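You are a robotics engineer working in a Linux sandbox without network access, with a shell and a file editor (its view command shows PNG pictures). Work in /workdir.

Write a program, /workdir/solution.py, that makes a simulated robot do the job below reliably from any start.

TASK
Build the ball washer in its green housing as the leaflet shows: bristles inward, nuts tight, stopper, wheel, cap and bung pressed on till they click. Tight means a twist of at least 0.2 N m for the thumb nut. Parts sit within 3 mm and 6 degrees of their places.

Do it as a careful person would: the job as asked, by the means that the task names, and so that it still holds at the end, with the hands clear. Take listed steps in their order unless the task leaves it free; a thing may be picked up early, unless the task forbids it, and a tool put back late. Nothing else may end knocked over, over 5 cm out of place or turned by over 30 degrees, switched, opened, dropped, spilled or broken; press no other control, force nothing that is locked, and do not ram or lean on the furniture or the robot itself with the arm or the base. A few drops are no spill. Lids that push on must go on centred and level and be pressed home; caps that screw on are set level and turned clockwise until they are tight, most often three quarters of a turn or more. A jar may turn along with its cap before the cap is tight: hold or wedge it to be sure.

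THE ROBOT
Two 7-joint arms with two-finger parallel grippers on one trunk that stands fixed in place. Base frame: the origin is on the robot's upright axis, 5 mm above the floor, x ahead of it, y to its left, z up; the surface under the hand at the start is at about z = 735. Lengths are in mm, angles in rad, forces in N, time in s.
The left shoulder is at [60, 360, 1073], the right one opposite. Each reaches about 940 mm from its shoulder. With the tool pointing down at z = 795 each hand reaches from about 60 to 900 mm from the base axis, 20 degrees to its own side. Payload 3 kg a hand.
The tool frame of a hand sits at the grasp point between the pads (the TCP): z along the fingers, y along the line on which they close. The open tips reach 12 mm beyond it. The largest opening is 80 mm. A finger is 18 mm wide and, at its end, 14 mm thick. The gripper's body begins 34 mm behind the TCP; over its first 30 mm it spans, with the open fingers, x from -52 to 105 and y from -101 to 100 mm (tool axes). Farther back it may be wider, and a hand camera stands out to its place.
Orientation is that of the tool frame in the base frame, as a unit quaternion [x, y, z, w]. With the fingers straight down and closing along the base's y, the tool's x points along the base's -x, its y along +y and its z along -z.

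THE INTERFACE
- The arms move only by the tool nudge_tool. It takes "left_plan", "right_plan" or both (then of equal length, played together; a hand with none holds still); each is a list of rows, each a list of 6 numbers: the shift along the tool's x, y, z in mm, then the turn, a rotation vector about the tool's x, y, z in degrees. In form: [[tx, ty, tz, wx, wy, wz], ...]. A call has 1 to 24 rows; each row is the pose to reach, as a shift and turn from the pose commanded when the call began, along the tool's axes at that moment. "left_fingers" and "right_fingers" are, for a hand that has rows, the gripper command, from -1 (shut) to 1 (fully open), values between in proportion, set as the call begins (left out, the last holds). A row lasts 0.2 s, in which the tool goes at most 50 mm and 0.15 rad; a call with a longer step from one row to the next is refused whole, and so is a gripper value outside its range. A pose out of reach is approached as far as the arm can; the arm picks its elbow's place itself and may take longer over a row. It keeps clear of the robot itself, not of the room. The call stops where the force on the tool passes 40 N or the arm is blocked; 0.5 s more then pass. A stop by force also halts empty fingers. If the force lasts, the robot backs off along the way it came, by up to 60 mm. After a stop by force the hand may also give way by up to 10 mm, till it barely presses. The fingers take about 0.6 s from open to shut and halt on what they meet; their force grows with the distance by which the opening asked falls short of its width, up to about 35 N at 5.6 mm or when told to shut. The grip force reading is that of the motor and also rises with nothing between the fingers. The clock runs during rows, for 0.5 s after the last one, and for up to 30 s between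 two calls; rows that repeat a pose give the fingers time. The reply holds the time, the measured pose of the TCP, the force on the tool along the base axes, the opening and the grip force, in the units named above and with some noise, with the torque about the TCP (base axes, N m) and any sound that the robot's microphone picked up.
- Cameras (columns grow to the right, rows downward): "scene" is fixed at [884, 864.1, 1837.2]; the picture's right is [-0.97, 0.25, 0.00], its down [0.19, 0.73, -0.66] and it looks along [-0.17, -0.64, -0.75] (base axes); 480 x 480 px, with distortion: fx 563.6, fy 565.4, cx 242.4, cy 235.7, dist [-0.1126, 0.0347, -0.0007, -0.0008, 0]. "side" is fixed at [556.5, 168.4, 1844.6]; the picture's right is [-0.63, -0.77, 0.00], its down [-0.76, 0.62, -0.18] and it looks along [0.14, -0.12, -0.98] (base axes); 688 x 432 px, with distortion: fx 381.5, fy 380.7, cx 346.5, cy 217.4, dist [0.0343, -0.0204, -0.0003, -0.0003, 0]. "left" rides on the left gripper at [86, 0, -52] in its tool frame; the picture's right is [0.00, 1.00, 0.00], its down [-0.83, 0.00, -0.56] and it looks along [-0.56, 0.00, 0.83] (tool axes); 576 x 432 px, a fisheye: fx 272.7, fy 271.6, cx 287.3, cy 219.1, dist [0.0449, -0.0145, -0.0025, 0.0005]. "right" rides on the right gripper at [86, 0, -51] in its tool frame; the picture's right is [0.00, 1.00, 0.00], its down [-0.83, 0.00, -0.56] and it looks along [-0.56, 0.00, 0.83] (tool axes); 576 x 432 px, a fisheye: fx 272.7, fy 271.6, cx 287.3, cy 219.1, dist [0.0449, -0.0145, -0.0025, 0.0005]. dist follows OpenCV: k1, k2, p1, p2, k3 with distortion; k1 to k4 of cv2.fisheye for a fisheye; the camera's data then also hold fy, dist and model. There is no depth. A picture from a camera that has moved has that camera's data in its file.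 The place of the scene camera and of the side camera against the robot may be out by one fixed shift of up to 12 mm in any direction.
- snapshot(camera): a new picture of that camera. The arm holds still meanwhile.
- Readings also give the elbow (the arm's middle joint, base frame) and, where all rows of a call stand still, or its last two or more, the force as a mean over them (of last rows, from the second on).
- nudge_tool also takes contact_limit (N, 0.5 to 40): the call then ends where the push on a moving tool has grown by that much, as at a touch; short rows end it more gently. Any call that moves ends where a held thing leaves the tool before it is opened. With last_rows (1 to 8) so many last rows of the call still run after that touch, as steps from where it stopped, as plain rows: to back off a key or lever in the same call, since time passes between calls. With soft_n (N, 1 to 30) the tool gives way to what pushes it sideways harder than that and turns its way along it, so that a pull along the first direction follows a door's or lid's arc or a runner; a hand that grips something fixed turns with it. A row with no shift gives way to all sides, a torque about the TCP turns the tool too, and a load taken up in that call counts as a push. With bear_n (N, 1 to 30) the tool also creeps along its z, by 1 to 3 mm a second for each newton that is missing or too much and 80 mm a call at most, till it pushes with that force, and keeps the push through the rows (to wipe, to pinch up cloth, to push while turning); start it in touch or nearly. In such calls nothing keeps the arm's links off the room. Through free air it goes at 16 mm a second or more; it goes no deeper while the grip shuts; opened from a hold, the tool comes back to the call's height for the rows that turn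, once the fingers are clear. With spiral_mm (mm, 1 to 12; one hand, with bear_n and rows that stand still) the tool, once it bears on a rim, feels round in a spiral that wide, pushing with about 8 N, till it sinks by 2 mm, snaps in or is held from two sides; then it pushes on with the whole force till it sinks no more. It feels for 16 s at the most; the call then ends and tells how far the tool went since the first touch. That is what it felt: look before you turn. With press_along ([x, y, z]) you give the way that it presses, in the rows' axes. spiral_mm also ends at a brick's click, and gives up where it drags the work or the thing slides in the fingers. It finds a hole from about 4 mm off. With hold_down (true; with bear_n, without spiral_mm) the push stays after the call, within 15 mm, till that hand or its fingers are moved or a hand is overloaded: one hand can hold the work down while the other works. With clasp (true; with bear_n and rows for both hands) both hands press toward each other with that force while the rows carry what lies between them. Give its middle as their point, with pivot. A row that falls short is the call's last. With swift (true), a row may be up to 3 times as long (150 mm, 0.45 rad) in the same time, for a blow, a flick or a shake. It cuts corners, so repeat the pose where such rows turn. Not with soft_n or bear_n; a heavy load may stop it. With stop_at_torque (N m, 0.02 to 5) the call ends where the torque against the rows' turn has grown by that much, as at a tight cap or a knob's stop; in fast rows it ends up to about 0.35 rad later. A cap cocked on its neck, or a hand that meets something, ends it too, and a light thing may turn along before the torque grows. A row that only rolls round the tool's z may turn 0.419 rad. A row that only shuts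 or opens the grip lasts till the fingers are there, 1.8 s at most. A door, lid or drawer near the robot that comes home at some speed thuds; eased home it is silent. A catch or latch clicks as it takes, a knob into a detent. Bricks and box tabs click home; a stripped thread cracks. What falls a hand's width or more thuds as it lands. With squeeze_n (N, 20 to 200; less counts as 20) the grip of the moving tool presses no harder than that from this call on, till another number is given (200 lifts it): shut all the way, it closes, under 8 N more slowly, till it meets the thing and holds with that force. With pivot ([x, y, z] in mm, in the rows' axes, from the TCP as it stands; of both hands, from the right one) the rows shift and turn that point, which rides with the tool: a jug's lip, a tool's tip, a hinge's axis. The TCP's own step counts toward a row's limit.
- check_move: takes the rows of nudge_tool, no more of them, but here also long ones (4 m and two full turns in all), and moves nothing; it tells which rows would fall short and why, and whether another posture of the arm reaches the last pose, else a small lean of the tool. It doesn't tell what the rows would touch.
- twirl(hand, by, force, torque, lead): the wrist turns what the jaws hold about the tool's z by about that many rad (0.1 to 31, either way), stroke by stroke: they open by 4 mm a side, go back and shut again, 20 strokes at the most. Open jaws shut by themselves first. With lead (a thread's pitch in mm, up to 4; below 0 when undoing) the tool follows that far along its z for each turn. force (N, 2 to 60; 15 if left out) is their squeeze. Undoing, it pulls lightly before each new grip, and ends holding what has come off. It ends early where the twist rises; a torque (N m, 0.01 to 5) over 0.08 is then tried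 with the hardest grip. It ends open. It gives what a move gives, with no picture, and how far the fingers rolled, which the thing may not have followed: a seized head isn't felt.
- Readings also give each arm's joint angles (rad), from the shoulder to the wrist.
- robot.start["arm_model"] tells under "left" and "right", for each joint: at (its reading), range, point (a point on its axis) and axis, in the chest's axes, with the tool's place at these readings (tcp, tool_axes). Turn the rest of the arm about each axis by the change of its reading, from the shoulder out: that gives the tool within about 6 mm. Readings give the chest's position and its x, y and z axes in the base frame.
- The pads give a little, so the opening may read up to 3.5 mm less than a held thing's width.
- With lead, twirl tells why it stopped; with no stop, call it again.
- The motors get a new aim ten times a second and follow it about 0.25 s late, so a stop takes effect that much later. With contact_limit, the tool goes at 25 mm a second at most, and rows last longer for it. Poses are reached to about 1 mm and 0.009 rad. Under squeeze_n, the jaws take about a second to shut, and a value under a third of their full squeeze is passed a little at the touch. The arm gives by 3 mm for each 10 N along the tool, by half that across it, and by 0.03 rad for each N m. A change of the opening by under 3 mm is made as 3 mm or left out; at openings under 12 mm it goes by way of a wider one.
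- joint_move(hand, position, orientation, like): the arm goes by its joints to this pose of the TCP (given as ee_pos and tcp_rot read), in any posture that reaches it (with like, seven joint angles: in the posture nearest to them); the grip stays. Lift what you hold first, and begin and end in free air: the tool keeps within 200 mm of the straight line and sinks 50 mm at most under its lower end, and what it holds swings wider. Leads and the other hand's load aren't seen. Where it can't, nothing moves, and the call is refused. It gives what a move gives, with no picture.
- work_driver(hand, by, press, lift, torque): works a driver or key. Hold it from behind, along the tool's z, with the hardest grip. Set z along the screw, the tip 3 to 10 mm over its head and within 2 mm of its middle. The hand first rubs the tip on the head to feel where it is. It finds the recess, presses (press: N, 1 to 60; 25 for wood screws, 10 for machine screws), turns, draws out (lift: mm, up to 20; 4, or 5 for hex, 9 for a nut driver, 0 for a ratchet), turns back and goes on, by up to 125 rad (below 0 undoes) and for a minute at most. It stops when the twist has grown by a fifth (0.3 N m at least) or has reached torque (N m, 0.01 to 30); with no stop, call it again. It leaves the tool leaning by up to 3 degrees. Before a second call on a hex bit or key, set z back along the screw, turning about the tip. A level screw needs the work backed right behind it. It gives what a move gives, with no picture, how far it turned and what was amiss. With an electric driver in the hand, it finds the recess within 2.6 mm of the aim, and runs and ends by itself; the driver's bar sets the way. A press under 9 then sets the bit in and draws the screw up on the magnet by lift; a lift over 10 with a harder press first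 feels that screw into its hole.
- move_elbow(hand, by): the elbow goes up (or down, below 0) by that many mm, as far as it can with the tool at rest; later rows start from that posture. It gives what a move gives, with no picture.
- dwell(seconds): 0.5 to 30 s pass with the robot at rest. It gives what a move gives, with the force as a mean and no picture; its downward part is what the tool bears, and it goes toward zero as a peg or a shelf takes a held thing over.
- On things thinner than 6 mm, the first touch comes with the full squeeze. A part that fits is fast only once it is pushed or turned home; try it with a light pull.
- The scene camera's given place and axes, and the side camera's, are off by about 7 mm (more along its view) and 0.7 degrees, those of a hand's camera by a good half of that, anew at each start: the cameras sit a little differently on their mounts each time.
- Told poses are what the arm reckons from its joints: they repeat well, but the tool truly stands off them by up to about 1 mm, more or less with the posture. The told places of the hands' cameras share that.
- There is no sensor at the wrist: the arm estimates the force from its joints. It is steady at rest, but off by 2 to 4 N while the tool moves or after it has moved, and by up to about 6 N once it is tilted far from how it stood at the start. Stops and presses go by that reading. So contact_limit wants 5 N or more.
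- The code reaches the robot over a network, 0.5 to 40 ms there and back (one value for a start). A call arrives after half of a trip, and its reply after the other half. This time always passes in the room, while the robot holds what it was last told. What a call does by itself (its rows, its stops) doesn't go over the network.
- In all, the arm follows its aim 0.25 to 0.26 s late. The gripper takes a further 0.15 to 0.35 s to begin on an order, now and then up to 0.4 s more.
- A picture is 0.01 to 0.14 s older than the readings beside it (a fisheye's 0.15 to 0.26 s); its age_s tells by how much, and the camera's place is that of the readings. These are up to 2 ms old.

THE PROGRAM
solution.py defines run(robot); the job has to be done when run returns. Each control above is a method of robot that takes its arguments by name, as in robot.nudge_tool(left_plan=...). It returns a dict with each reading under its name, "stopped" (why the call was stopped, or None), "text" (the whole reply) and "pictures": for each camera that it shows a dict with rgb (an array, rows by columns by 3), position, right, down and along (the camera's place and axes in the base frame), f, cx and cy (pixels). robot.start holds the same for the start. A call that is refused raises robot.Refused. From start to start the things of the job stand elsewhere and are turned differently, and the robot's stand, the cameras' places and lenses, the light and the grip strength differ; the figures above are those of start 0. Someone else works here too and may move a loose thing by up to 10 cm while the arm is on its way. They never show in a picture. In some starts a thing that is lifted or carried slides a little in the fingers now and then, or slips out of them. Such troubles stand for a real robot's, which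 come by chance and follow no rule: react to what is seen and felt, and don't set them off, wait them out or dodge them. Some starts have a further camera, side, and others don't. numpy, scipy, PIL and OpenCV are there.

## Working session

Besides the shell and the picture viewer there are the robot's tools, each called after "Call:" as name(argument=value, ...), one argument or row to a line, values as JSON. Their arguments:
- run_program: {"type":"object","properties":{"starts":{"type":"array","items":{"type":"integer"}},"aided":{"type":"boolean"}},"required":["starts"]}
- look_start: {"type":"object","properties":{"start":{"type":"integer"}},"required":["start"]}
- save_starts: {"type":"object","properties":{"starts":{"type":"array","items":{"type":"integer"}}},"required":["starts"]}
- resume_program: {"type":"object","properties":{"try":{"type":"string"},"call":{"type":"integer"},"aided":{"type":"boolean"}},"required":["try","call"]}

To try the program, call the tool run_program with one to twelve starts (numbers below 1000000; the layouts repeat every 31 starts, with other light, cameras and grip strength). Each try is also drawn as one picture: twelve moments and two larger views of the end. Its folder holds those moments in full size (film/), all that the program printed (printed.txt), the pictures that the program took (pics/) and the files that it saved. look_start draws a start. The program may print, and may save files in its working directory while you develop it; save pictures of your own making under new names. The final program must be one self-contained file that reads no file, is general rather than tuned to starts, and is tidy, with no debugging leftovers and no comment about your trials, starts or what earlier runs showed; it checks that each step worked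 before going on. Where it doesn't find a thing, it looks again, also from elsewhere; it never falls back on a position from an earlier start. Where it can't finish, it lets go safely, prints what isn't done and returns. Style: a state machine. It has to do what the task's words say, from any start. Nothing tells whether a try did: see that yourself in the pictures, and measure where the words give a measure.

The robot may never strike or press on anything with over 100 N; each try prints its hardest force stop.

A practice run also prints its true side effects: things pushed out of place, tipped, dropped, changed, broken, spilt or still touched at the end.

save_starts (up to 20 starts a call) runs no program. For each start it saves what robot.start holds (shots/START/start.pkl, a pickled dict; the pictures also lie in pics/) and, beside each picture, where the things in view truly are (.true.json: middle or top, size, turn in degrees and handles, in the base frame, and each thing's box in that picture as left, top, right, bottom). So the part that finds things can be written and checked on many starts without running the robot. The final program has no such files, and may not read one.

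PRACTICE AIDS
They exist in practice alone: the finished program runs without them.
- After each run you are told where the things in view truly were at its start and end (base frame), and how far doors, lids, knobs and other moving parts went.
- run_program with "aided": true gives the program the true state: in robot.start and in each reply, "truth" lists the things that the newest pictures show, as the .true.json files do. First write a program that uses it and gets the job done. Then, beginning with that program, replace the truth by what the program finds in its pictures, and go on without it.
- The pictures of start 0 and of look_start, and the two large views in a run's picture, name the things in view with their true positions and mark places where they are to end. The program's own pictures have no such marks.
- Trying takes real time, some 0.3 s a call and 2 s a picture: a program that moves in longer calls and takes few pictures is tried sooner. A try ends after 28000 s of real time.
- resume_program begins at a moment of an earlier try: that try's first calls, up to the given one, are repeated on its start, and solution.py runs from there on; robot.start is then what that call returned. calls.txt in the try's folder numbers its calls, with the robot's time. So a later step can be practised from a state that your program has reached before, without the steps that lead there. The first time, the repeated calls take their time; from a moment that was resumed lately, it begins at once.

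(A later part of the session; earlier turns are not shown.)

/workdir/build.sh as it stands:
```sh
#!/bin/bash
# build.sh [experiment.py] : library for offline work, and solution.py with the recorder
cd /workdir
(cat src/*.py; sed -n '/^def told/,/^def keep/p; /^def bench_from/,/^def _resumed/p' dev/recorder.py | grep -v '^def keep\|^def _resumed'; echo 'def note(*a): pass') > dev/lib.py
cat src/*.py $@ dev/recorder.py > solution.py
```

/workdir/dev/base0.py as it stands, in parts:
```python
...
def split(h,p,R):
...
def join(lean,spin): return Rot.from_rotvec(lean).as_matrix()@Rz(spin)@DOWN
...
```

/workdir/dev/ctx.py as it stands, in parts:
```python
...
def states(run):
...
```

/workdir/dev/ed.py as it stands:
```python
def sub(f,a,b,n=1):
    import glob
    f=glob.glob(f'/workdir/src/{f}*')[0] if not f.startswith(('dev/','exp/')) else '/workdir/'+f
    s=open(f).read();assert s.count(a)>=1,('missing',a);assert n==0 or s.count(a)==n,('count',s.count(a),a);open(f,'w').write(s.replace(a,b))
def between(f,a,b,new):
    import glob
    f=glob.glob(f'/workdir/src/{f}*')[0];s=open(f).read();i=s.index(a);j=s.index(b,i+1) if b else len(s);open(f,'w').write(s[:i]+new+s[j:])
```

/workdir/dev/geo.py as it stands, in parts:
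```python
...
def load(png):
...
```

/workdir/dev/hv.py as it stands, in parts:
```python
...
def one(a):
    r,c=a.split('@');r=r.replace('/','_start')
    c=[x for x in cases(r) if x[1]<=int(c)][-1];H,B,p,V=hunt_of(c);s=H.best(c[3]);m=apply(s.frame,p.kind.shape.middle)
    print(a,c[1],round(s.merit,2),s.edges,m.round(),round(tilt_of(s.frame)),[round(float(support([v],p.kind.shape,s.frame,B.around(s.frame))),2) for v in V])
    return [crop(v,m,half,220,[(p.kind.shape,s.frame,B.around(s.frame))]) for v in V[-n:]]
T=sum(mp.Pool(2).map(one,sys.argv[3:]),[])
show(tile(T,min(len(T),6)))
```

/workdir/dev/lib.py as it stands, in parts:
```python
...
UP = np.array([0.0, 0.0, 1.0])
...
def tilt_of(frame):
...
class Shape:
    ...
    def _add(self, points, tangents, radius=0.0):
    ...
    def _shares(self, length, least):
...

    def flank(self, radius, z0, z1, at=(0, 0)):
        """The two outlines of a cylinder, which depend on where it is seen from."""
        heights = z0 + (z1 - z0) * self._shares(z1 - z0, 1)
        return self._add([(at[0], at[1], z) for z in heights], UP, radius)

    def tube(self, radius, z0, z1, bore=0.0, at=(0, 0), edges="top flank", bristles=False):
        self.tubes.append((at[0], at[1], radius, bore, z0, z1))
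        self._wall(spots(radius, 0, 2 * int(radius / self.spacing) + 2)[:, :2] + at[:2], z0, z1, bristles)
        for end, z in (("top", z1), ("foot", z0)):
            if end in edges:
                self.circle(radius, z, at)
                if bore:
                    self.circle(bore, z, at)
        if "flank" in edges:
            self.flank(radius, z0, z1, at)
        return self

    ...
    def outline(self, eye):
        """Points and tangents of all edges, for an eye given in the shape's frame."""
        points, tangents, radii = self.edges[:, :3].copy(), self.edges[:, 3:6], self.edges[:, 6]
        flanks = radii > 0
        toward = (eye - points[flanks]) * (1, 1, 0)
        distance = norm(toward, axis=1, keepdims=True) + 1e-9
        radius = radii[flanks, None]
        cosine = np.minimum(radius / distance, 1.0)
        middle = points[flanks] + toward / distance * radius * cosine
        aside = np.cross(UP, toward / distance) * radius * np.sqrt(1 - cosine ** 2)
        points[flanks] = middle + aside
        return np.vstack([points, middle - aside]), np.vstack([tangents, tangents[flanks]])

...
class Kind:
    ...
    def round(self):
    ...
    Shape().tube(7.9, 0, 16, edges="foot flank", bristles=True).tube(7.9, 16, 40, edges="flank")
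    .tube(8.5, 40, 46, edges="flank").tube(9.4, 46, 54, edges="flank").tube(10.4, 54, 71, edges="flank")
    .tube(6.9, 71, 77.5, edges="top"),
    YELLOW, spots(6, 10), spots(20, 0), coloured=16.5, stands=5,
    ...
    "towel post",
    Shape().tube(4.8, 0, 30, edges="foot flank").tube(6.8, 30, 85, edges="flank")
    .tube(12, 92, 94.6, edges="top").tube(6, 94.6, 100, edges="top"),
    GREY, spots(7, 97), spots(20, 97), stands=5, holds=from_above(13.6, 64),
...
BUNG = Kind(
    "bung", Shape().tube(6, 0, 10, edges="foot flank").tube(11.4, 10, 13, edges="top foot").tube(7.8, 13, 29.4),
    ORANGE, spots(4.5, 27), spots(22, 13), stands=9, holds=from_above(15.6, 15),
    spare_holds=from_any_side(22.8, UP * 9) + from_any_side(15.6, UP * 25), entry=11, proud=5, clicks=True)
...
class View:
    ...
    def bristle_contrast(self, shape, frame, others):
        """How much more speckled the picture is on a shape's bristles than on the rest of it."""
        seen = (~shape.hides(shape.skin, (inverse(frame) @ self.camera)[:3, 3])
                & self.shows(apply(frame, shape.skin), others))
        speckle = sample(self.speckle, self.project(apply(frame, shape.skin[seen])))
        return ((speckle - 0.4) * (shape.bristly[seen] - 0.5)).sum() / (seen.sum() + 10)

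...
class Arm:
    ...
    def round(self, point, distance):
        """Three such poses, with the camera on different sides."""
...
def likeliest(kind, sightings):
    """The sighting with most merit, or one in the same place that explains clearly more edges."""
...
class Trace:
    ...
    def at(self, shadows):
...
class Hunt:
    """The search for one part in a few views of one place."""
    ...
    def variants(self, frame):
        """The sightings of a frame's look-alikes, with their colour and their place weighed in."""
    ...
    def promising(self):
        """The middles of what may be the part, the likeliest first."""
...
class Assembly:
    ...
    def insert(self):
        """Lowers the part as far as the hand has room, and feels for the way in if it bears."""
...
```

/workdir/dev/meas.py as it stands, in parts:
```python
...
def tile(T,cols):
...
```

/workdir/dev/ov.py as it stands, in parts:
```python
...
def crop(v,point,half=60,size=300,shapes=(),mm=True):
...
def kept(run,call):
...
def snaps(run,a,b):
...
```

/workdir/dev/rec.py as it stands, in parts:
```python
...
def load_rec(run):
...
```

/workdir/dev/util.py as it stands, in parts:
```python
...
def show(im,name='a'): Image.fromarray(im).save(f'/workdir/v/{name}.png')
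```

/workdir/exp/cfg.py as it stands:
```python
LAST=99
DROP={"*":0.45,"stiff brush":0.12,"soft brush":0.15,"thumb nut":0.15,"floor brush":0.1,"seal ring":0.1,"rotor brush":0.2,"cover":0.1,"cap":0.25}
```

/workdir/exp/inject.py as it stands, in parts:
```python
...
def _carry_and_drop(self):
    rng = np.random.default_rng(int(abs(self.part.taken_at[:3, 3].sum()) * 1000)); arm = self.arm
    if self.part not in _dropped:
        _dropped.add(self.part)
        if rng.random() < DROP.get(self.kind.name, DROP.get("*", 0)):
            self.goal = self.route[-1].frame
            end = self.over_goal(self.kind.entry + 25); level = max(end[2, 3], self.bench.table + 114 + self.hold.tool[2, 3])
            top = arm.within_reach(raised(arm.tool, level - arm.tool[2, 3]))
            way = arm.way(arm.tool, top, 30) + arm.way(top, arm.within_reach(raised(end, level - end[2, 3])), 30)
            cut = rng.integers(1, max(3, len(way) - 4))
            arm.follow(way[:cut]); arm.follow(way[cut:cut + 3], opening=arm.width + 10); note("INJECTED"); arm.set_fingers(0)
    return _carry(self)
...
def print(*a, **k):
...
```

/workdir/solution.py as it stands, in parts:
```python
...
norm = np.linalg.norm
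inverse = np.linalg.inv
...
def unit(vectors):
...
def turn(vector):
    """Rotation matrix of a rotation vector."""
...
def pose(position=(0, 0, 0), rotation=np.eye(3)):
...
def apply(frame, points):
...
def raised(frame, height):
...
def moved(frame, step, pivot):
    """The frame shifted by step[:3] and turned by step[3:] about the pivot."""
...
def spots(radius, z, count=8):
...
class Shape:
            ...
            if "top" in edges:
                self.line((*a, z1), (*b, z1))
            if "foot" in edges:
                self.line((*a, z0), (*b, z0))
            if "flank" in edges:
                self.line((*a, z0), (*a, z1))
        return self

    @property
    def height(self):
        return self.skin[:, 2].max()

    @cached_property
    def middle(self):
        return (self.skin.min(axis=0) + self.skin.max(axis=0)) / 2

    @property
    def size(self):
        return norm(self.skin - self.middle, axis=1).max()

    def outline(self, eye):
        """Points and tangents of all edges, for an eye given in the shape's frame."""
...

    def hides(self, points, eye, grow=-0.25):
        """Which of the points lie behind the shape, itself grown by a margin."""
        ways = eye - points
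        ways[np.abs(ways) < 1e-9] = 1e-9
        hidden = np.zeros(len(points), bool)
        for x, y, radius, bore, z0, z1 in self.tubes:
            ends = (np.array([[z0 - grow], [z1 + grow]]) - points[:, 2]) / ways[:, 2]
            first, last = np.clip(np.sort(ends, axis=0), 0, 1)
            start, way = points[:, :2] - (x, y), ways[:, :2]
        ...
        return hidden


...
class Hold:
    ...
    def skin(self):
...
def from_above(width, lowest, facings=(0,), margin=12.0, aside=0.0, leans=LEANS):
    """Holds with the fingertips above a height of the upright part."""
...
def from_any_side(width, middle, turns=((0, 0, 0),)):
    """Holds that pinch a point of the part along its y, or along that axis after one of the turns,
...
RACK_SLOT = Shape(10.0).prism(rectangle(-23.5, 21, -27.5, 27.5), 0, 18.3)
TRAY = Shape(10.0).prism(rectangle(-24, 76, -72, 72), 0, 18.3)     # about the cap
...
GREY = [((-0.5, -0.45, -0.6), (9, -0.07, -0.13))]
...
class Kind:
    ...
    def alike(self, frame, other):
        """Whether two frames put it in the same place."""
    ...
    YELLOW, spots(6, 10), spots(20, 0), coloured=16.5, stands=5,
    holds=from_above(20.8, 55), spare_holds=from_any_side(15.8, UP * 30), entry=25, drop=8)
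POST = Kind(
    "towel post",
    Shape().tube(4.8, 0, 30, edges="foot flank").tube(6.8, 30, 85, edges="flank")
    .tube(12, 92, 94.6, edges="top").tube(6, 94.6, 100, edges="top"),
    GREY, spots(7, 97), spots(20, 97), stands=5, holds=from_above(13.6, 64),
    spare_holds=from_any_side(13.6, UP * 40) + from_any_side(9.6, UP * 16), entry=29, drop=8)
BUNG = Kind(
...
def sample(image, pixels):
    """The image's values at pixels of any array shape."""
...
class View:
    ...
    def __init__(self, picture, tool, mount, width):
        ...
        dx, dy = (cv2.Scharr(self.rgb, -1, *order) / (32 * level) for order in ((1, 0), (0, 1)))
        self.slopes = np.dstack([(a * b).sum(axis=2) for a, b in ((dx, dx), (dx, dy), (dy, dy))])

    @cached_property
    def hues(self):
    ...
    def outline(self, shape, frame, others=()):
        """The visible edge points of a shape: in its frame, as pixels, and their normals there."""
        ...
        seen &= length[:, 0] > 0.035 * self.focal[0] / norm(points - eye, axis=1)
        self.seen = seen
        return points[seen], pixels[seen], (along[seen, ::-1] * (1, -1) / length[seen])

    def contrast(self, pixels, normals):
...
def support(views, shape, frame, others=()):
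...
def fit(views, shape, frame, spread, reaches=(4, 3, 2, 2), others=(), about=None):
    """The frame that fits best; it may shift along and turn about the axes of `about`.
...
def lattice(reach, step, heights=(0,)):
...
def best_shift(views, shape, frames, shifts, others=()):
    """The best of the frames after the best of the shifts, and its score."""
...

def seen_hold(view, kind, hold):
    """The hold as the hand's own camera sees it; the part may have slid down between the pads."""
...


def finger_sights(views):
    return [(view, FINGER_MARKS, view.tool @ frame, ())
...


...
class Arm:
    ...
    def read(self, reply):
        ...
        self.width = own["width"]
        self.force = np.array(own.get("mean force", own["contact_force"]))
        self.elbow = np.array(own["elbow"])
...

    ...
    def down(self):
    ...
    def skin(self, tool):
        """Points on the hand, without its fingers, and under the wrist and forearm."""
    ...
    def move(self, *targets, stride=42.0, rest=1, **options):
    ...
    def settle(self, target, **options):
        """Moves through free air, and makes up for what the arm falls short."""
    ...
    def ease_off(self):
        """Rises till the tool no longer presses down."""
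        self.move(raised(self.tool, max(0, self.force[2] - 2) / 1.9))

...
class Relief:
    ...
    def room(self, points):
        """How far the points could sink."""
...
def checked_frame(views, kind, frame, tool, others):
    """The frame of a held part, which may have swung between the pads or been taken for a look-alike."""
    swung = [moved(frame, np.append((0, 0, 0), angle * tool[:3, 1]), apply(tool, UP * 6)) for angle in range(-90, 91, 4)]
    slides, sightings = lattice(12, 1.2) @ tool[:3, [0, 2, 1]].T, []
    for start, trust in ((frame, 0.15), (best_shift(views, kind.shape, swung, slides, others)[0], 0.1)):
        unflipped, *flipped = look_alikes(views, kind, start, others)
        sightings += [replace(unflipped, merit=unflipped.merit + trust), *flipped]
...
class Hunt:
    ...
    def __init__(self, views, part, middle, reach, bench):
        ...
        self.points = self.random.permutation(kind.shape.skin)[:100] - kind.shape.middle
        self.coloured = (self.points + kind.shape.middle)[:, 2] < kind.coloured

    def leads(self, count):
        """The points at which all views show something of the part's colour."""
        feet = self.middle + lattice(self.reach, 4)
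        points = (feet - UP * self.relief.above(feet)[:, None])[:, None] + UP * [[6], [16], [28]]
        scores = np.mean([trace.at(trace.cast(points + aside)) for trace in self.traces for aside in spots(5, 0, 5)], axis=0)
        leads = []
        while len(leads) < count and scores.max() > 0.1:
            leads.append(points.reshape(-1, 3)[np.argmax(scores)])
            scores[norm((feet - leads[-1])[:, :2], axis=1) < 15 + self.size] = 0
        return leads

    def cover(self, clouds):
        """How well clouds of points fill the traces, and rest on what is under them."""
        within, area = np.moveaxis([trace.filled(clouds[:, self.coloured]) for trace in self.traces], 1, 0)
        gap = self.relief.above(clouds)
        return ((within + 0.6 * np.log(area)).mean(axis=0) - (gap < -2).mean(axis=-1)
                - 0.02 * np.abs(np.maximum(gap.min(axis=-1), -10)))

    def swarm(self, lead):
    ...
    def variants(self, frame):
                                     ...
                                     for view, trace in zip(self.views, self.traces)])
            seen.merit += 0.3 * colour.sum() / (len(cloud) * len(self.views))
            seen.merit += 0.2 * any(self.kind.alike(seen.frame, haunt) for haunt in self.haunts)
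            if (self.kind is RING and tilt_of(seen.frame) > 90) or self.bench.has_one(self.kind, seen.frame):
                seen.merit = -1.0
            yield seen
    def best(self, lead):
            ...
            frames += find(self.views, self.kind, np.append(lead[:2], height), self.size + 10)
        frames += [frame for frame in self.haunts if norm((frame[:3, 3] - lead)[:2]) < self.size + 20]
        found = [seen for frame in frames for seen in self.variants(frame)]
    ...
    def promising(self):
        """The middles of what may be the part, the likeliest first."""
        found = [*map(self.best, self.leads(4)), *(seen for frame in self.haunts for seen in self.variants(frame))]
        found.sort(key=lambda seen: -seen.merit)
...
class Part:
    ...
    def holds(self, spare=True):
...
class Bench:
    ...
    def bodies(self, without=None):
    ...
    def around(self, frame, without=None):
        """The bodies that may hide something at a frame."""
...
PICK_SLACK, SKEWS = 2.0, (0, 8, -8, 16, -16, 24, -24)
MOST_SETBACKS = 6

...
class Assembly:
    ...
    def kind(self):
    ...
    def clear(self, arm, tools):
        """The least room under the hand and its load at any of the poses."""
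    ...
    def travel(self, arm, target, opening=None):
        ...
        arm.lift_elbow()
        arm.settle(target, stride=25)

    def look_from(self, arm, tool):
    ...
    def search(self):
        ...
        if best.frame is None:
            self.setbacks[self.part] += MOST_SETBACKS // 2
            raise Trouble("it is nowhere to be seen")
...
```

View /workdir/v/a.png

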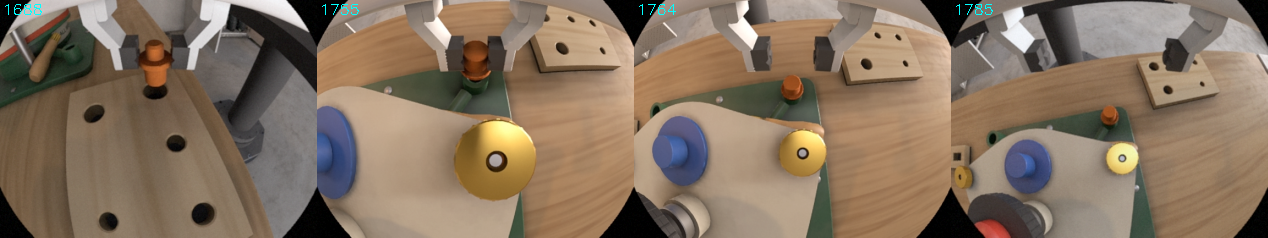

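```bash
cd /workdir/dev && cat > pushes.py <<'E'
import glob,re,sys,collections
D=collections.defaultdict(list)
for f in sorted(glob.glob(f'/workdir/runs/{sys.argv[1]}*/notes.txt')):
    k=None;cur=None
    for l in open(f):
        m=re.match(r'\[(\d+)\] (\S+) (.*)',l)
        if not m: continue
        x=re.findall(r'-?\d+\.?\d*',m[3])
        if m[2]=='==': k=m[3].split()[0];cur=None
        if m[2]=='push': cur=[f"{f.split('start')[1][:-10]}:p{float(x[0]):.1f}{'' if 'True' in l else '!'}"];D[k].append(cur)
        if m[2]=='verify' and cur: cur.append('v'+x[2])
for k,v in D.items(): print(k,' '.join(''.join(c) for c in v))
E
python pushes.py '0[23]'; python calls.py 034_start111 1758 1763;  python calls.py 034_start116 2540 2542
```

```text
stopper 32:p-1.0v0.6 38:p-0.2v-0.2 39:p0.3v0.5 40:p-0.4v1.2 47:p-2.1v-0.2 31:p2.4! 34:p2.1! 36:p2.4! 37:p0.1! 41:p0.1v-0.5 43:p2.3! 45:p1.6! 50:p3.1! 52:p0.4v0.8 54:p-0.5v0.9 110:p-0.8v-0.2 111:p1.0v0.5 112:p-2.4v-0.3 113:p0.3v0.1 114:p-1.9v0.4 115:p-1.4v-0.2 116:p-1.1v0.3 117:p0.6v4.1v3.6 117:p0.2v5.0v3.2
wheel 32:p0.1v0.5 38:p-0.8v-1.6 39:p-0.6v-1.7 40:p0.3v-0.1 47:p-0.5v-0.2 41:p-0.1v-0.5 52:p0.0v-0.4 54:p-1.1v-3.1v-1.5 110:p-0.2v-0.8 111:p0.1v-0.6 112:p-0.4v-0.7 113:p-0.8v-0.1 114:p-1.3v-0.2 115:p0.2v-0.3 116:p-0.1v-0.7 117:p-0.9v-0.5
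cap 32:p0.4v1.0 39:p0.8v-0.3 40:p-0.3v1.2 47:p-0.6v1.2 110:p0.4v0.1 111:p0.1v1.3 112:p0.1v0.3 113:p0.5v1.1 114:p-0.5v1.1 116:p0.4v0.3
bung 32:p0.5v0.0 39:p0.8v0.6 40:p0.6v0.5 47:p1.1v1.0 41:p1.4v1.6 52:p0.9v0.8 54:p1.1v1.6 110:p0.1v0.8 111:p-1.1v5.2v3.8 111:p1.0v2.2 112:p0.2v1.0 113:p1.1v1.7 114:p0.4v2.7 115:p0.4v0.6 116:p1.2v2.7 117:p0.4v1.0
1758 nudge r 3 [-0.1, -0.1, -0.4, 0.1, -0.2, 0.3]  [630.0, 174.5, 800.2] F [4.9, 0.6, -0.8] w 14.8   {'stops so ': '1, the hardest at 75 N'}
1759 nudge r 10 [-9.0, -0.2, 18.5, -0.1, -0.0, -0.4] {'contact_limit': 7} [630.0, 174.9, 793.0] F [4.0, 0.1, -1.1] w 14.8   {'stopped': 'the force on the tool chang', 'stops so ': '1, the hardest at 75 N'}
1760 nudge r 10 [0.0, 0.0, 0.0, -0.0, -0.0, -0.0] {'bear_n': 30, 'press_along': [-0.4310185828143687, 0.004649949893642636, 0.9023310696383451]} [629.8, 174.2, 784.5] F [2.4, 0.6, 0.4] w 14.8   {'stopped': 'the force on the tool pass', 'heard': 'snap', 'stops so ': '2, the hardest at 75 N'}
1761 nudge r 2 [4.7, -0.1, -10.0, 0.0, 0.0, 0.0]  [629.8, 174.1, 786.7] F [8.0, 7.2, -8.8] w 14.8   {'stops so ': '2, the hardest at 75 N'}
1762 nudge r 1 [0.0, -0.0, -0.0, 0.0, -0.0, -0.0] {'right_fingers': -0.31} [629.8, 174.1, 786.7] F [3.3, 1.5, -0.3] w 27.9   {'stops so ': '2, the hardest at 75 N'}
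1763 nudge r 8 [19.0, -0.1, -40.8, 0.0, 0.0, 0.0]  [629.8, 174.6, 840.5] F [4.8, 1.1, -1.3] w 27.9   {'stops so ': '2, the hardest at 75 N'}
2540 nudge r 24 [-62.6, -197.6, -19.7, 3.8, -15.0, -134.8]  [796.7, -166.5, 966.6] F [0.6, -0.3, -3.2] w 13.0   
2541 nudge r 3 [27.6, -22.6, -35.1, 0.0, -0.0, -0.0]  [797.2, -165.9, 1016.4] F [-0.3, -0.5, -3.1] w 13.0   
2542 joint r 1 [0, 0, 0, 0, 0, 0] {'position': [400.0, -500.0, 1040.0], 'like': [0.0, -0.1, 0.0, 2.25, 0.0, 1.0, 0.0], 'orientation': [6.123233995736766e-17, 1.0, 6.123233995736766e-17, 3.749399456654644e-33]} [400.4, -499.6, 1040.3] F [0.7, 0.6, -1.3] w 12.9   
```

```bash
cd /workdir/dev && cat > eases.py <<'E'
from rec import *
import re
for run in sorted(glob.glob(f'/workdir/runs/{sys.argv[1]}*')):
    L=load_rec(run);out=[]
    for l in open(run+'/notes.txt'):
        m=re.match(r'\[(\d+)\] (\S+) (.*)',l)
        if m and m[2]=='==': k=m[3][:2]
        if m and m[2]=='push':
            i=int(m[1]);h='left' if 'left_plan' in L[i][1] else 'right';R=[L[j][2] for j in (i,i+1,i+2)]
            lean=np.degrees(np.arccos(-Rotation.from_quat(R[0][h+'_tcp_rot']).as_matrix()[2,2]))
            out.append(f"{k}{lean:.0f}:{R[0].get(h+'_mean force',[0,0,-1])[2]:.0f}/{R[0][h+'_contact_force'][2]:.0f}{'S'*bool(R[0]['stopped'])}>{R[1][h+'_contact_force'][2]:.0f} z{R[1][h+'_ee_pos'][2]-R[0][h+'_ee_pos'][2]:.1f},{R[2][h+'_ee_pos'][2]-R[1][h+'_ee_pos'][2]:.1f}")
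    if out: print(run[-3:],' '.join(out))
E
python eases.py '03[24]'; python - <<'E'
import sys;sys.path.insert(0,'/workdir/dev')
from rec import *
L=load_rec('034_start111');print([l for l in L[1760][2]['text'].split('\n') if not l.startswith(('left','chest'))])
E
python pv.py -c 170,60,410,300 034_start116 1.3 4 3145-3158; cp ../v/a.png ../v/b.png; grep -h verify ../runs/034_start11[0-6]/notes.txt | tail -1; for r in 110 114 115 116; do grep verify ../runs/034_start$r/notes.txt | tail -1; done
```

```text
['clock: 3226.6', 'right_ee_pos: [629.8, 174.2, 784.5]', 'right_tcp_rot: [0.975, -0.033, 0.218, 0.005]', 'right_contact_force: [2.4, 0.6, 0.4]', 'right_mean force: [-2.99, -9.45, 22.93]', 'right_moment: [0.07, 0.09, 0.02]', 'right_width: 14.8', 'right_grasp_force: 33.8', 'right_joint angles: [0.927, 1.021, -0.188, 1.344, -0.361, 0.536, -1.937]', 'right_elbow: [260.2, -120.0, 1168.9]', "right joints allow a turn about the tool's z of: [4.712, -1.92]", 'heard: snap', 'stops so far: 2, the hardest at 75 N', 'stopped in row 10 (right hand): the force on the tool passed its limit at 59 N (the readings are from after the stop); the commanded pose is now the measured one']
[3152] verify [-0.5, 0.5, 2.7] 0.31 0.6
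[1566] verify [-0.0, 0.0, 0.8] 0.78 0.63
[1549] verify [0.0, -0.5, 2.7] 0.35 0.79
[3841] verify [-0.5, 0.1, 0.6] 0.51 0.63
[3152] verify [-0.5, 0.5, 2.7] 0.31 0.6Traceback (most recent call last):
  File "/workdir/dev/eases.py", line 3, in <module>
    for run in sorted(glob.glob(f'/workdir/runs/{sys.argv[1]}*')):
                                                 ^^^
NameError: name 'sys' is not defined. Did you forget to import 'sys'?
```

```bash
cd /workdir/dev && sed -i 's/^import re$/import re,sys/' eases.py && python eases.py '03[24]'; cat > t_x.py <<'E'
from t_h2 import *
T=[]
for r,c in ((110,1566),(115,3841),(114,1549),(116,3152),(111,1852),(111,1764)):
    run=f'034_start{r}';s=[s for s in states(run) if s['tag']=='push' and s['call']<c][-1];v=snaps(run,c,c)[0]
    T.append(crop(v,s['goal'][:3,3]+UP*10,28,220,[(BUNG.shape,s['goal'],())]))
show(tile(T,6))
E
python t_x.py
```

```text
t32 st0:24/30>10 z0.0,-0.1 wh1:24/28>12 z-0.1,0.0 ca9:25/30>12 z0.0,0.0 bu16:25/31>8 z0.0,0.0
t38 st31:24/29>13 z0.0,0.0 wh26:23/29>15 z0.0,-0.8
t39 st16:22/30>14 z0.0,-0.2 wh31:22/29>16 z0.0,-0.1 ca1:24/29>11 z0.0,0.0 bu16:25/29>4 z0.0,-0.1
t40 st0:25/29>8 z0.0,-0.1 wh9:24/31>13 z0.0,-0.1 ca9:24/30>13 z-0.1,-0.1 bu17:24/30>10 z0.0,-0.1
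t47 st9:23/29>11 z0.0,0.0 wh1:24/30>10 z0.0,0.0 ca1:25/30>11 z0.0,-0.1 bu16:25/29>8 z0.0,-0.1
110 st0:25/30>10 z0.0,0.0 wh10:24/30>14 z-0.2,-0.1 ca9:25/30>12 z-0.1,-0.1 bu16:25/29>6 z0.0,-0.1
111 st21:25/30>11 z0.0,-0.1 wh16:24/30>13 z0.0,-0.1 ca0:26/29>9 z0.0,0.0 bu25:23/0S>-9 z2.2,0.0 bu15:26/30>4 z0.0,0.2
112 st26:25/29>12 z-0.1,-0.1 wh21:25/30>10 z0.0,0.0 ca0:25/31>10 z-0.3,0.0 bu15:28/29>2 z0.0,-0.1
113 st31:25/29>11 z0.0,-0.1 wh1:23/28>11 z0.0,-0.2 ca1:24/30>12 z-0.1,-0.2 bu16:24/31>7 z0.0,0.0
114 st1:24/28>8 z0.0,0.0 wh0:24/30>12 z0.0,0.0 ca9:24/29>12 z-0.1,0.0 bu25:24/33>8 z0.0,0.0
115 st9:25/29>9 z-0.1,0.0 wh15:24/30>13 z0.1,-0.1 bu16:24/30>8 z0.0,-0.1
116 st1:25/31>8 z0.0,0.0 wh1:24/28>10 z0.0,-0.1 ca0:25/30>12 z0.0,0.0 bu15:25/30>8 z0.0,0.0
117 st1:26/30>7 z0.5,0.7 st1:26/29>10 z0.7,0.6 wh1:24/29>12 z0.0,0.1 bu16:25/30>8 z0.0,-0.2
```

View /workdir/v/a.png

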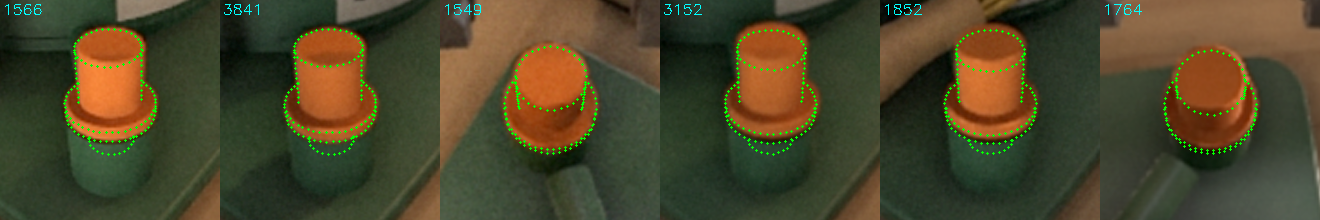

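```bash
cd /workdir/dev && python - <<'E'
from ed import *
sub('40','np.array(own.get("mean force", own["contact_force"]))','np.array(own["contact_force"])')
sub('40','''"""Rises till the tool no longer presses down."""
        self.move(raised(self.tool, max(0, self.force[2] - 2) / 1.9))''','''"""Takes most of the load off a tool that presses down."""
        self.move(raised(self.tool, max(0, self.force[2] - 2) / 2.3))''')
# known edges
sub('30','''        self.slopes = np.dstack([(a * b).sum(axis=2) for a, b in ((dx, dx), (dx, dy), (dy, dy))])
''','''        self.slopes = np.dstack([(a * b).sum(axis=2) for a, b in ((dx, dx), (dx, dy), (dy, dy))])
        self.disregarded = np.zeros(self.rgb.shape[:2], np.float32)
''')
sub('30','''        self.seen = seen
        return points[seen], pixels[seen], (along[seen, ::-1] * (1, -1) / length[seen])
''','''        seen &= sample(self.disregarded, pixels) < 0.5
        return points[seen], pixels[seen], (along[seen, ::-1] * (1, -1) / length[seen])

    def disregard(self, shape, frame, others):
        """Keeps the edges of a known body from being taken for those of another."""
        _, pixels, normals = self.outline(shape, frame, others)
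        along = normals[:, ::-1] * (2.5, -2.5)
        dashes = np.stack([pixels - along, pixels + along], axis=1)
        cv2.polylines(self.disregarded, list(np.int32(dashes * 16)), False, 1, 3, shift=4)
''')
between('30','def seen_hold','def finger_sights','''def swung(views, shape, frame, tool, others=()):
    """Of the frames to which a held part may have swung and slid, the one that lies best on edges."""
    pivot, closing = apply(tool, UP * 6), tool[:3, 1]
    frames = [moved(frame, np.append((0, 0, 0), angle * closing), pivot) for angle in range(-90, 91, 4)]
    slides = (lattice(18, 1.3) + (0, 9, 0)) @ tool[:3, [0, 2, 1]].T
    return best_shift(views, shape, frames, slides, others)[0]


def seen_hold(view, kind, hold):
    """The hold as the hand's own camera sees it; the part may have slid or swung between the pads."""
    shape, tool = kind.shape, view.tool
    expected, closing = tool @ inverse(hold.tool), tool[:3, 1]

    def fitted(start, play, doubt):
        frame = fit([view], shape, start, (0.15, 0.3, 0.3, 0.3, play, 0.5), (6, 4, 3, 2, 2), about=tool)
        share = support([view], shape, frame)
        seen_hold.last += (share,)  #dev
        return (share - doubt) * (not doubt or share > 0.3 + doubt), frame

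    seen_hold.last = ()  #dev
    slides = np.outer(np.arange(-4, 14, 0.4), unit(closing * closing[2] - UP))
    found = [fitted(expected, 0.2, 0), fitted(best_shift([view], shape, [expected], slides)[0], 0.2, 0.1)]
    if max(merit for merit, _ in found) < 0.3:
        found.append(fitted(swung([view], shape, expected, tool), 2, 0.2))
    return replace(hold, tool=inverse(max(found, key=lambda entry: entry[0])[1]) @ tool)


''')
between('55','    swung = [moved','        unflipped','''    sightings = []
    for start, trust in ((frame, 0.15), (swung(views, kind.shape, frame, tool, others), 0.1)):
''')
sub('55','''        self.coloured = (self.points + kind.shape.middle)[:, 2] < kind.coloured
''','''        self.coloured = (self.points + kind.shape.middle)[:, 2] < kind.coloured
        for view, (shape, frame) in itertools.product(views, bench.bodies()):
            view.disregard(shape, frame, [body for body in bench.around(frame) if body[1] is not frame])
        self.starts = self.haunts + [self.nudged(frame) for frame in self.haunts if frame is part.frame]

    def nudged(self, frame):
        """Of the frames a little shifted or tilted from one, that which lies best on edges."""
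        leans = [(0, 0, 0), *spots(5, 0, 6), *spots(10, 0, 12), *spots(15, 0, 18)]
        return best_shift(self.views, self.kind.shape, [frame @ pose(0, turn(lean)) for lean in leans],
                          lattice(20, 1.6), self.bench.around(frame))[0]

    def misfit(self, frame):
        """How badly the part would rest at a frame: buried in other things, or high over them."""
        cloud = apply(frame, self.points + self.kind.shape.middle)
        buried = cloud[:, 2] < self.bench.table - 3
        for shape, place in self.bench.bodies():
            if shape not in (RACK_SLOT, TRAY) and norm((place - frame)[:3, 3]) < 2 * (shape.size + self.size):
                buried |= shape.holds(apply(inverse(place), cloud), 2.5)
        return buried.mean() + 0.01 * max(0, self.relief.room(cloud) - 8)
''')
sub('10','''    def hides(self''','''    def holds(self, points, depth):
        """Which of the points lie that deep within the shape."""
        return self.hides(points, points + 0.01, -depth)

    def hides(self''')
sub('10','''    @property
    def height(self):
        return self.skin[:, 2].max()

''','')
sub('10','''    @property
    def size''','''    @cached_property
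    def size''')
sub('10','def holds(self, points, depth)','def contains(self, points, depth)');sub('55','shape.holds(','shape.contains(')
sub('55','''            seen.merit += 0.3 * colour.sum() / (len(cloud) * len(self.views))
            seen.merit += 0.2 * any(self.kind.alike(seen.frame, haunt) for haunt in self.haunts)
''','''            seen.merit += 0.3 * colour.sum() / (len(cloud) * len(self.views))
            expected = any(self.kind.alike(seen.frame, haunt) for haunt in self.haunts)
            seen.merit += 0.2 if expected else -self.misfit(seen.frame)
''')
sub('55','frames += [frame for frame in self.haunts if','frames += [frame for frame in self.starts if')
sub('55','*(seen for frame in self.haunts for','*(seen for frame in self.starts for')
# holds
sub('20','''    holds=from_above(20.8, 55), spare_holds=from_any_side(15.8, UP * 30), entry=25, drop=8)''','''    holds=from_above(20.8, 55), entry=25, drop=8,
    spare_holds=from_any_side(15.8, UP * 30) + from_any_side(15.8, UP * 9) + from_any_side(20.8, UP * 65))''')
sub('20','''    GREY, spots(7, 97), spots(20, 97), stands=5, holds=from_above(13.6, 64),
    spare_holds=from_any_side(13.6, UP * 40) + from_any_side(9.6, UP * 16), entry=29, drop=8)''','''    GREY, spots(7, 97), spots(20, 97), stands=5, holds=from_above(13.6, 64), entry=29, drop=8,
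    spare_holds=from_any_side(13.6, UP * 42) + from_any_side(9.6, UP * 14) + from_any_side(13.6, UP * 72))''')
sub('70','''        arm.settle(target, stride=25)
''','''        cramped = 2 - self.clear(arm, [target]) if self.bench else 0
        if cramped > 0:
            arm.move(raised(target, min(cramped, (arm.tool - target)[2, 3])), stride=25)
            arm.settle(target, stride=5, contact_limit=12)
        else:
            arm.settle(target, stride=25)
''')
sub('70','MOST_SETBACKS = 6','MOST_SETBACKS = 9')
sub('70','self.setbacks[self.part] += MOST_SETBACKS // 2','self.setbacks[self.part] += 2')
sub('exp/inject.py','opening=arm.width + 10)','opening=arm.width + 10 + 8 * (self.kind is POST))')
E
cd .. && ./build.sh exp/cfg.py exp/inject.py && python dev/names.py solution.py | head -1 && cd dev && time python hv.py 50 3 034/115@2079 034/116@1700 034/117@3499 034/117@3381 034/117@3572 033/41@1717
```

```text
undefined {'RESUME'}
034/116@1700 1546 0.22 93 [ 804. -315.  746.] 79 [0.08, 0.06, 0.45]
034/117@3499 3499 0.61 216 [ 908. -429.  753.] 90 [0.49, 0.24, 0.57]
034/117@3572 3572 0.61 133 [590.  51. 769.] 105 [0.11, 0.34, 0.33]
034/115@2079 2079 0.22 55 [648. -40. 785.] 116 [0.2, 0.32, 0.03]
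034/117@3381 3381 0.52 72 [869. -35. 759.] 68 [0.0, 0.22, 0.42]
033/41@1717 1717 0.66 233 [ 911. -213.  760.] 92 [0.37, 0.48, 0.5]
real	0m21.296s
user	0m35.868s
sys	0m0.338s
```

View /workdir/v/a.png

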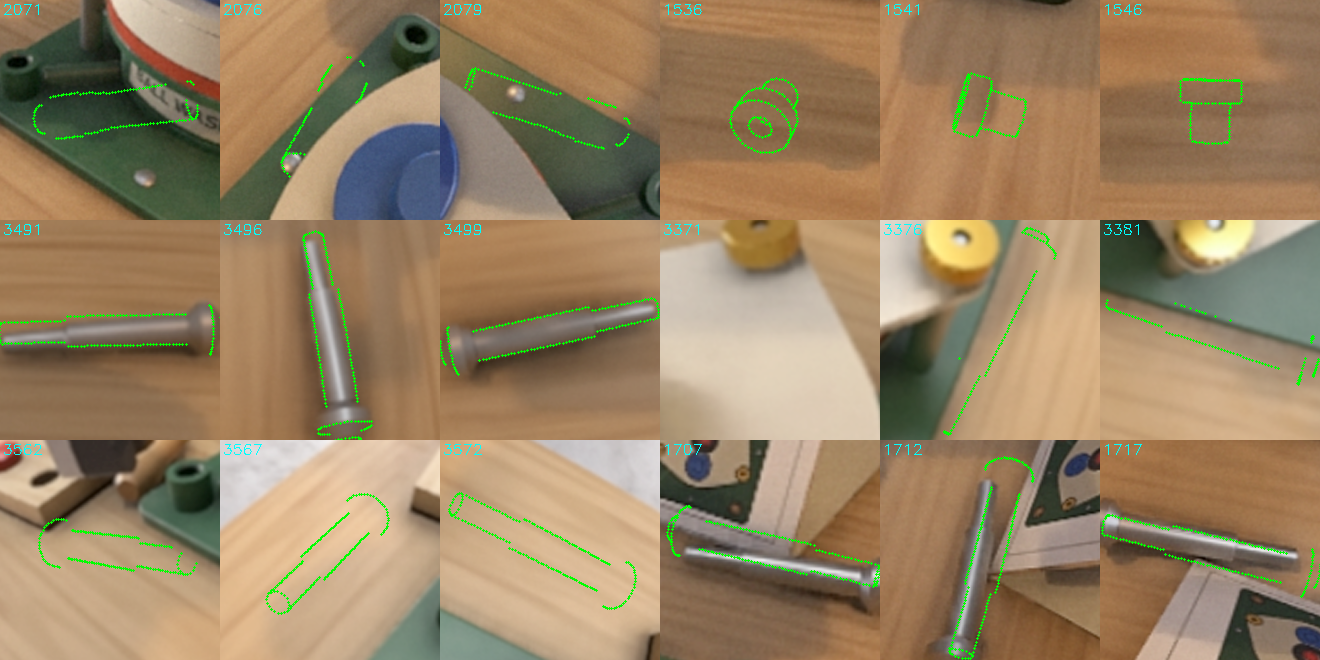

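```bash
cd /workdir/dev && python - <<'E'
from ed import *
between('10','    def flank(self','    def tube(self','''    def flank(self, radius, z0, z1, at=(0, 0), flare=0.0):
        """The two outlines of a cylinder or cone, which depend on where it is seen from."""
        rises = (z1 - z0) * self._shares((z1 - z0) * np.hypot(1, flare), 1)
        return self._add([(at[0], at[1], z0 + rise) for rise in rises], (flare, 0, 1), radius + flare * rises)

''')
between('10','        points, tangents, radii = self.edges','    def contains','''        fixed, flanks = self.edges[self.edges[:, 6] == 0], self.edges[self.edges[:, 6] > 0]
        centres, flare, radius = flanks[:, :3], flanks[:, 3:4], flanks[:, 6:]
        toward = (eye - centres) / (norm((eye - centres)[:, :2], axis=1, keepdims=True) + 1e-9)
        cosine = radius / norm(eye - centres, axis=1, keepdims=True) * norm(toward, axis=1, keepdims=True) + flare * toward[:, 2:]
        sine = np.sqrt(np.maximum(1 - cosine ** 2, 0))
        outs = [toward * (1, 1, 0) * cosine + side * np.cross(UP, toward) * sine for side in (1, -1)]
        return (np.vstack([fixed[:, :3], *(centres + radius * unit(out) for out in outs)]),
                np.vstack([fixed[:, 3:6], *((UP + flare * out) * (sine > 0) for out in outs)]))

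''')
sub('10','''        toward = (eye - centres) / (norm((eye - centres)[:, :2], axis=1, keepdims=True) + 1e-9)
        cosine = radius / norm(eye - centres, axis=1, keepdims=True) * norm(toward, axis=1, keepdims=True) + flare * toward[:, 2:]
''','''        distance = norm((eye - centres)[:, :2], axis=1, keepdims=True) + 1e-9
        toward = (eye - centres) / distance
        cosine = radius / distance + flare * toward[:, 2:]
''')
sub('20','''    .tube(8.5, 40, 46, edges="flank").tube(9.4, 46, 54, edges="flank").tube(10.4, 54, 71, edges="flank")
    .tube(6.9, 71, 77.5, edges="top"),''','''    .tube(8, 40, 55, edges="").flank(7.9, 40, 55, flare=0.16).tube(10.4, 55, 71, edges="flank")
    .tube(6.9, 71, 77.5, edges="top").flank(10.4, 71, 77.5, flare=-0.54),''')
sub('20','''.tube(6.8, 30, 85, edges="flank")
    .tube(12, 92, 94.6, edges="top").tube(6, 94.6, 100, edges="top"),''','''.tube(6.8, 30, 85, edges="foot flank").flank(6.8, 85, 92, flare=0.74)
    .tube(12, 92, 94.6).tube(6, 94.6, 100, edges="top").flank(12, 94.6, 100, flare=-1.1),''')
sub('30','''        return ((speckle - 0.4) * (shape.bristly[seen] - 0.5)).sum() / (seen.sum() + 10)''','''        return shape.bristly.any() * ((speckle - 0.4) * (shape.bristly[seen] - 0.5)).sum() / (seen.sum() + 10)''')
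sub('55','seen.merit += 0.3 * colour.sum() / (len(cloud) * len(self.views))','seen.merit *= 1 + 0.5 * colour.sum() / (len(cloud) * len(self.views))')
E
cd .. && ./build.sh exp/cfg.py exp/inject.py && cd dev && sed -i 's/half,220/half,330 if n==2 else 220/; s/min(len(T),6)/min(len(T),4 if n==2 else 6)/' hv.py && python hv.py 58 2 034/117@3499 033/41@1717 034/116@2666 034/112@2983 034/113@2036 034/117@2740
```

```text
034/117@3499 3499 0.49 259 [ 908. -429.  753.] 90 [0.48, 0.26, 0.53]
034/116@2666 2666 0.66 368 [ 751. -257.  744.] 86 [0.67, 0.6, 0.38]
034/113@2036 2036 0.76 348 [533.  92. 750.] 88 [0.63, 0.81, 0.7]
033/41@1717 1717 0.49 238 [ 911. -210.  760.] 91 [0.38, 0.31, 0.44]
034/112@2983 2983 0.65 319 [1027.  -35.  761.] 83 [0.48, 0.48, 0.57]
034/117@2740 2740 0.75 259 [678. 116. 752.] 86 [0.59, 0.64, 0.62]
```

View /workdir/v/a.png

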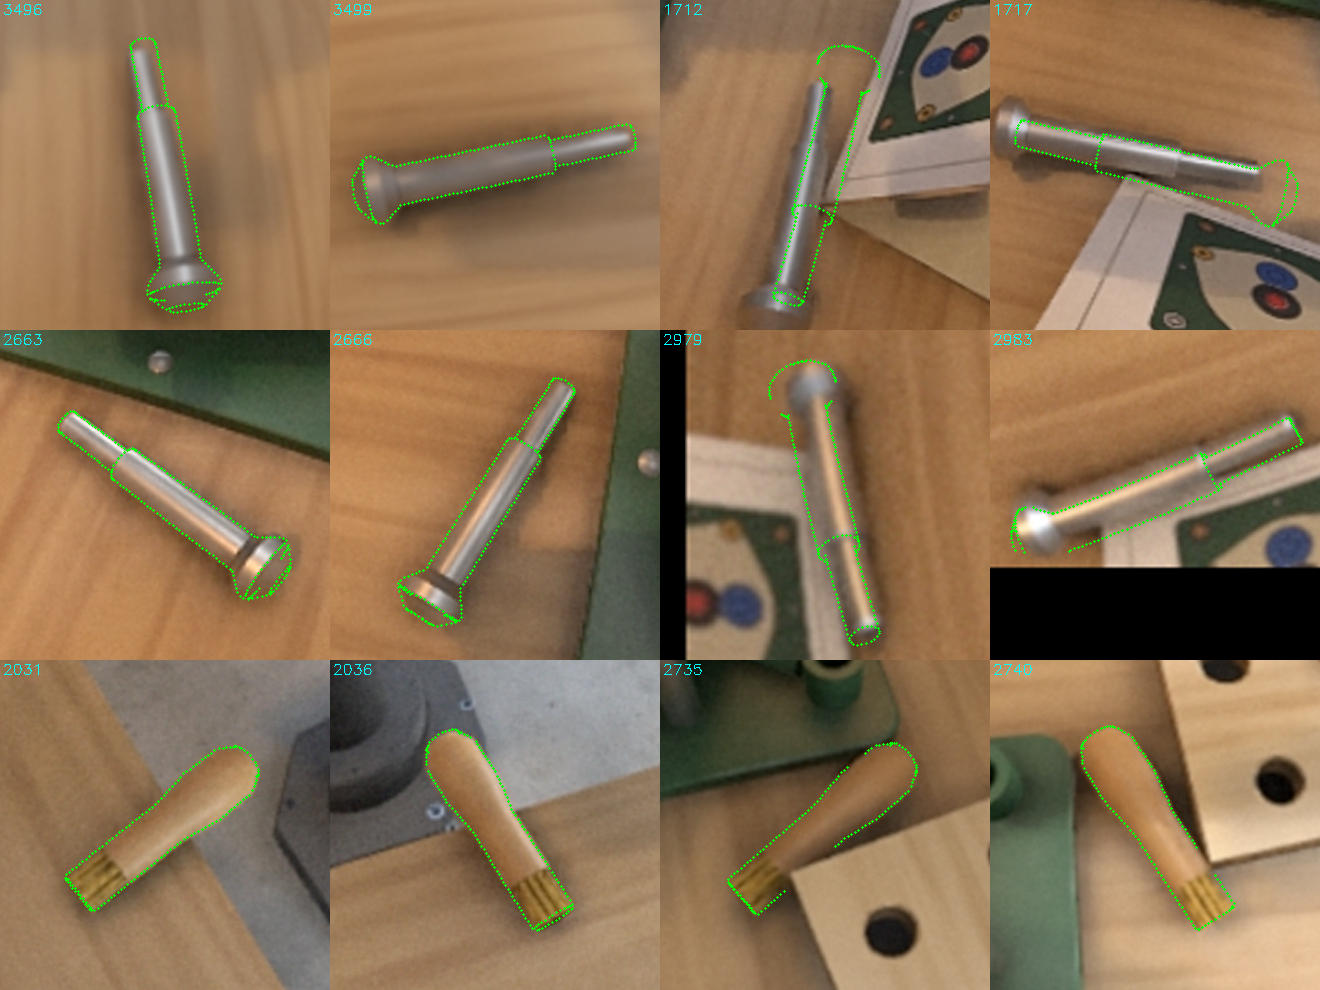

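```bash
cd /workdir/dev && cat > t_x.py <<'E'
from t_h2 import *
def work(a):
    run,call,name=a;B=kept(run,call+3);p=[p for p in B.parts if p.lost and name in p.kind.name][0];V=snaps(run,call+1,call+25)[:3]
    t=time.time();H=Hunt(V,p,p.frame[:3,3],220,B);s=likeliest(p.kind,[s for f in H.starts for s in H.variants(f)])
    return run,name,round(s.merit,2),apply(s.frame,p.kind.shape.middle).round().tolist(),round(tilt_of(s.frame)),[l.round().tolist() for l in H.promising()],round(time.time()-t)
for r in mp.Pool(2).map(work,[('034_start115',2043,'groove'),('034_start116',1661,'groove'),('034_start116',2267,'towel'),('034_start115',1093,'bush')]): print(*r)
E
python t_x.py; rm /tmp/lab2.pkl 2>/dev/null; nohup python t_lab.py '03[34]_*' 0.47 /tmp/lab2.pkl > /tmp/lab.log 2>&1 &
sleep 500
```

```text
034_start115 groove 0.36 [643.0, 113.0, 789.0] 7 [] 30
034_start116 groove 0.54 [665.0, 112.0, 780.0] 1 [[665.0, 112.0, 780.0], [445.0, -126.0, 752.0], [608.0, 144.0, 747.0]] 24
034_start116 towel 0.66 [691.0, 181.0, 790.0] 3 [[691.0, 181.0, 790.0], [691.0, 181.0, 791.0]] 27
034_start115 bush 0.33 [646.0, 75.0, 920.0] 1 [[602.0, 55.0, 762.0]] 27
```

```bash
cd /workdir/dev && for i in $(seq 110); do [ -f /tmp/lab2.pkl ] || sleep 5; done; cat /tmp/lab.log; cat > t_lab2.py <<'E'
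import pickle
R=pickle.load(open('/tmp/lab2.pkl','rb'));O={c[0][:2]:c[2] for c in pickle.load(open('/tmp/lab.pkl','rb'))}
f=lambda r:f"{r[0][0][-3:]}@{r[0][1]}{r[0][2][:2]} {O[r[0][:2]]:.2f}>{r[2]:.2f}".replace('0.','.')
print('TRUE',' '.join(f(r) for r in sorted(R,key=lambda r:r[2]) if r[4]<9 and r[2]<0.7))
print('FALSE',' '.join(f(r) for r in sorted(R,key=lambda r:-r[2]) if r[4]>=9 and r[2]>0.34))
E
python t_lab2.py
```

```text
167
TRUE t54@1926to .63>.42 t52@403so .55>.47 t54@1967to .54>.48 t52@567so .52>.48 117@3499to .59>.49 t54@2068to .63>.49 t52@654so .54>.52 t52@319so .54>.54 t54@1885to .71>.55 117@2171be .57>.57 t52@883so .58>.58 t52@711so .51>.58 t41@1812to .81>.58 t41@1774to .83>.61 t52@581so .67>.61 117@2268be .63>.61 117@2950gr .71>.63 112@1176be .63>.63 116@1354be .64>.63 112@2983to .72>.65 t41@1620gr .68>.66 116@2666to .76>.66 117@2904gr .67>.67 t41@1582gr .67>.68 t54@926th .69>.68 t41@1542gr .68>.68 112@1848be .66>.68 115@1661be .67>.68 116@2413to .79>.69 t52@896so .67>.69
FALSE 111@1816bu 1.09>1.23 t54@1086th .99>1.09 t52@2378bu .98>1.03 t54@2634bu .96>.99 117@4373bu .93>.98 t54@1006th .75>.95 114@1480bu .89>.93 t54@2681bu .83>.88 116@3035bu .87>.86 116@3086bu .84>.84 t54@846th .82>.82 112@1477be .78>.78 117@2546be .76>.78 113@2036gr .79>.76 111@1088be .75>.73 113@2698to .76>.69 113@2354to .68>.68 112@1518be .63>.65 112@1434be .61>.63 113@2164to .80>.62 111@1518bu .63>.60 113@2479to .65>.54 t52@680so .47>.49 117@3615to .53>.49 t41@1717to .66>.49 t52@498so .47>.44 112@2524gr .44>.44 115@2594gr .35>.43 113@1360be .48>.43 112@1397be .52>.42 116@1486be .52>.41 115@1701be .51>.40 115@3281gr .48>.40 115@1139be .43>.40 117@2289be .51>.40 112@2066be .47>.39 112@1773be .48>.39 115@2234gr .48>.37 113@2256to .55>.36
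```

```bash
cd /workdir/dev && cat > t_x.py <<'E'
from t_h2 import *
run,call,name='034_start115',2043,'groove';B=kept(run,call+3);p=[p for p in B.parts if p.lost and name in p.kind.name][0];V=snaps(run,call+1,call+25)[:3]
H=Hunt(V,p,p.frame[:3,3],60,B);o=B.around(p.frame)
leans = [(0, 0, 0), *spots(5, 0, 6), *spots(10, 0, 12), *spots(15, 0, 18)]
R=sorted((best_shift(V,p.kind.shape,[p.frame@pose(0,turn(l))],lattice(20,1.6),o) for l in leans),key=lambda e:-e[1])
S=[next(H.variants(f)) for f,_ in R]
print(' '.join(f"{sc:.2f}>{s.merit:.2f}@{apply(s.frame,p.kind.shape.middle)[0]:.0f}/{tilt_of(s.frame):.0f}" for (f,sc),s in zip(R,S)))
s=max(S,key=lambda s:s.merit)
show(tile([crop(v,np.array([675,121,790.]),70,330,[(p.kind.shape,s.frame,o)]) for v in V],3))
E
python t_x.py
```

```text
0.25>0.36@643/7 0.24>0.48@681/4 0.23>0.48@682/5 0.22>0.49@682/5 0.21>0.42@682/3 0.21>0.37@682/10 0.20>0.45@677/12 0.20>0.48@674/16 0.20>0.48@674/16 0.19>0.48@681/4 0.19>0.37@682/11 0.19>0.48@674/16 0.19>0.34@682/8 0.18>0.48@681/4 0.18>0.44@677/12 0.18>0.39@682/11 0.17>0.31@683/8 0.17>0.48@674/16 0.17>0.39@684/6 0.16>0.22@642/10 0.16>0.37@682/10 0.16>0.43@682/3 0.16>0.38@677/15 0.16>0.47@681/5 0.16>0.29@678/13 0.15>0.46@682/5 0.15>0.29@649/10 0.15>0.39@678/13 0.15>0.38@681/3 0.14>0.32@677/14 0.13>0.36@669/9 0.13>0.33@667/15 0.13>0.35@666/14 0.13>0.23@651/14 0.13>0.23@657/14 0.13>0.35@666/13 0.13>0.34@667/14
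```

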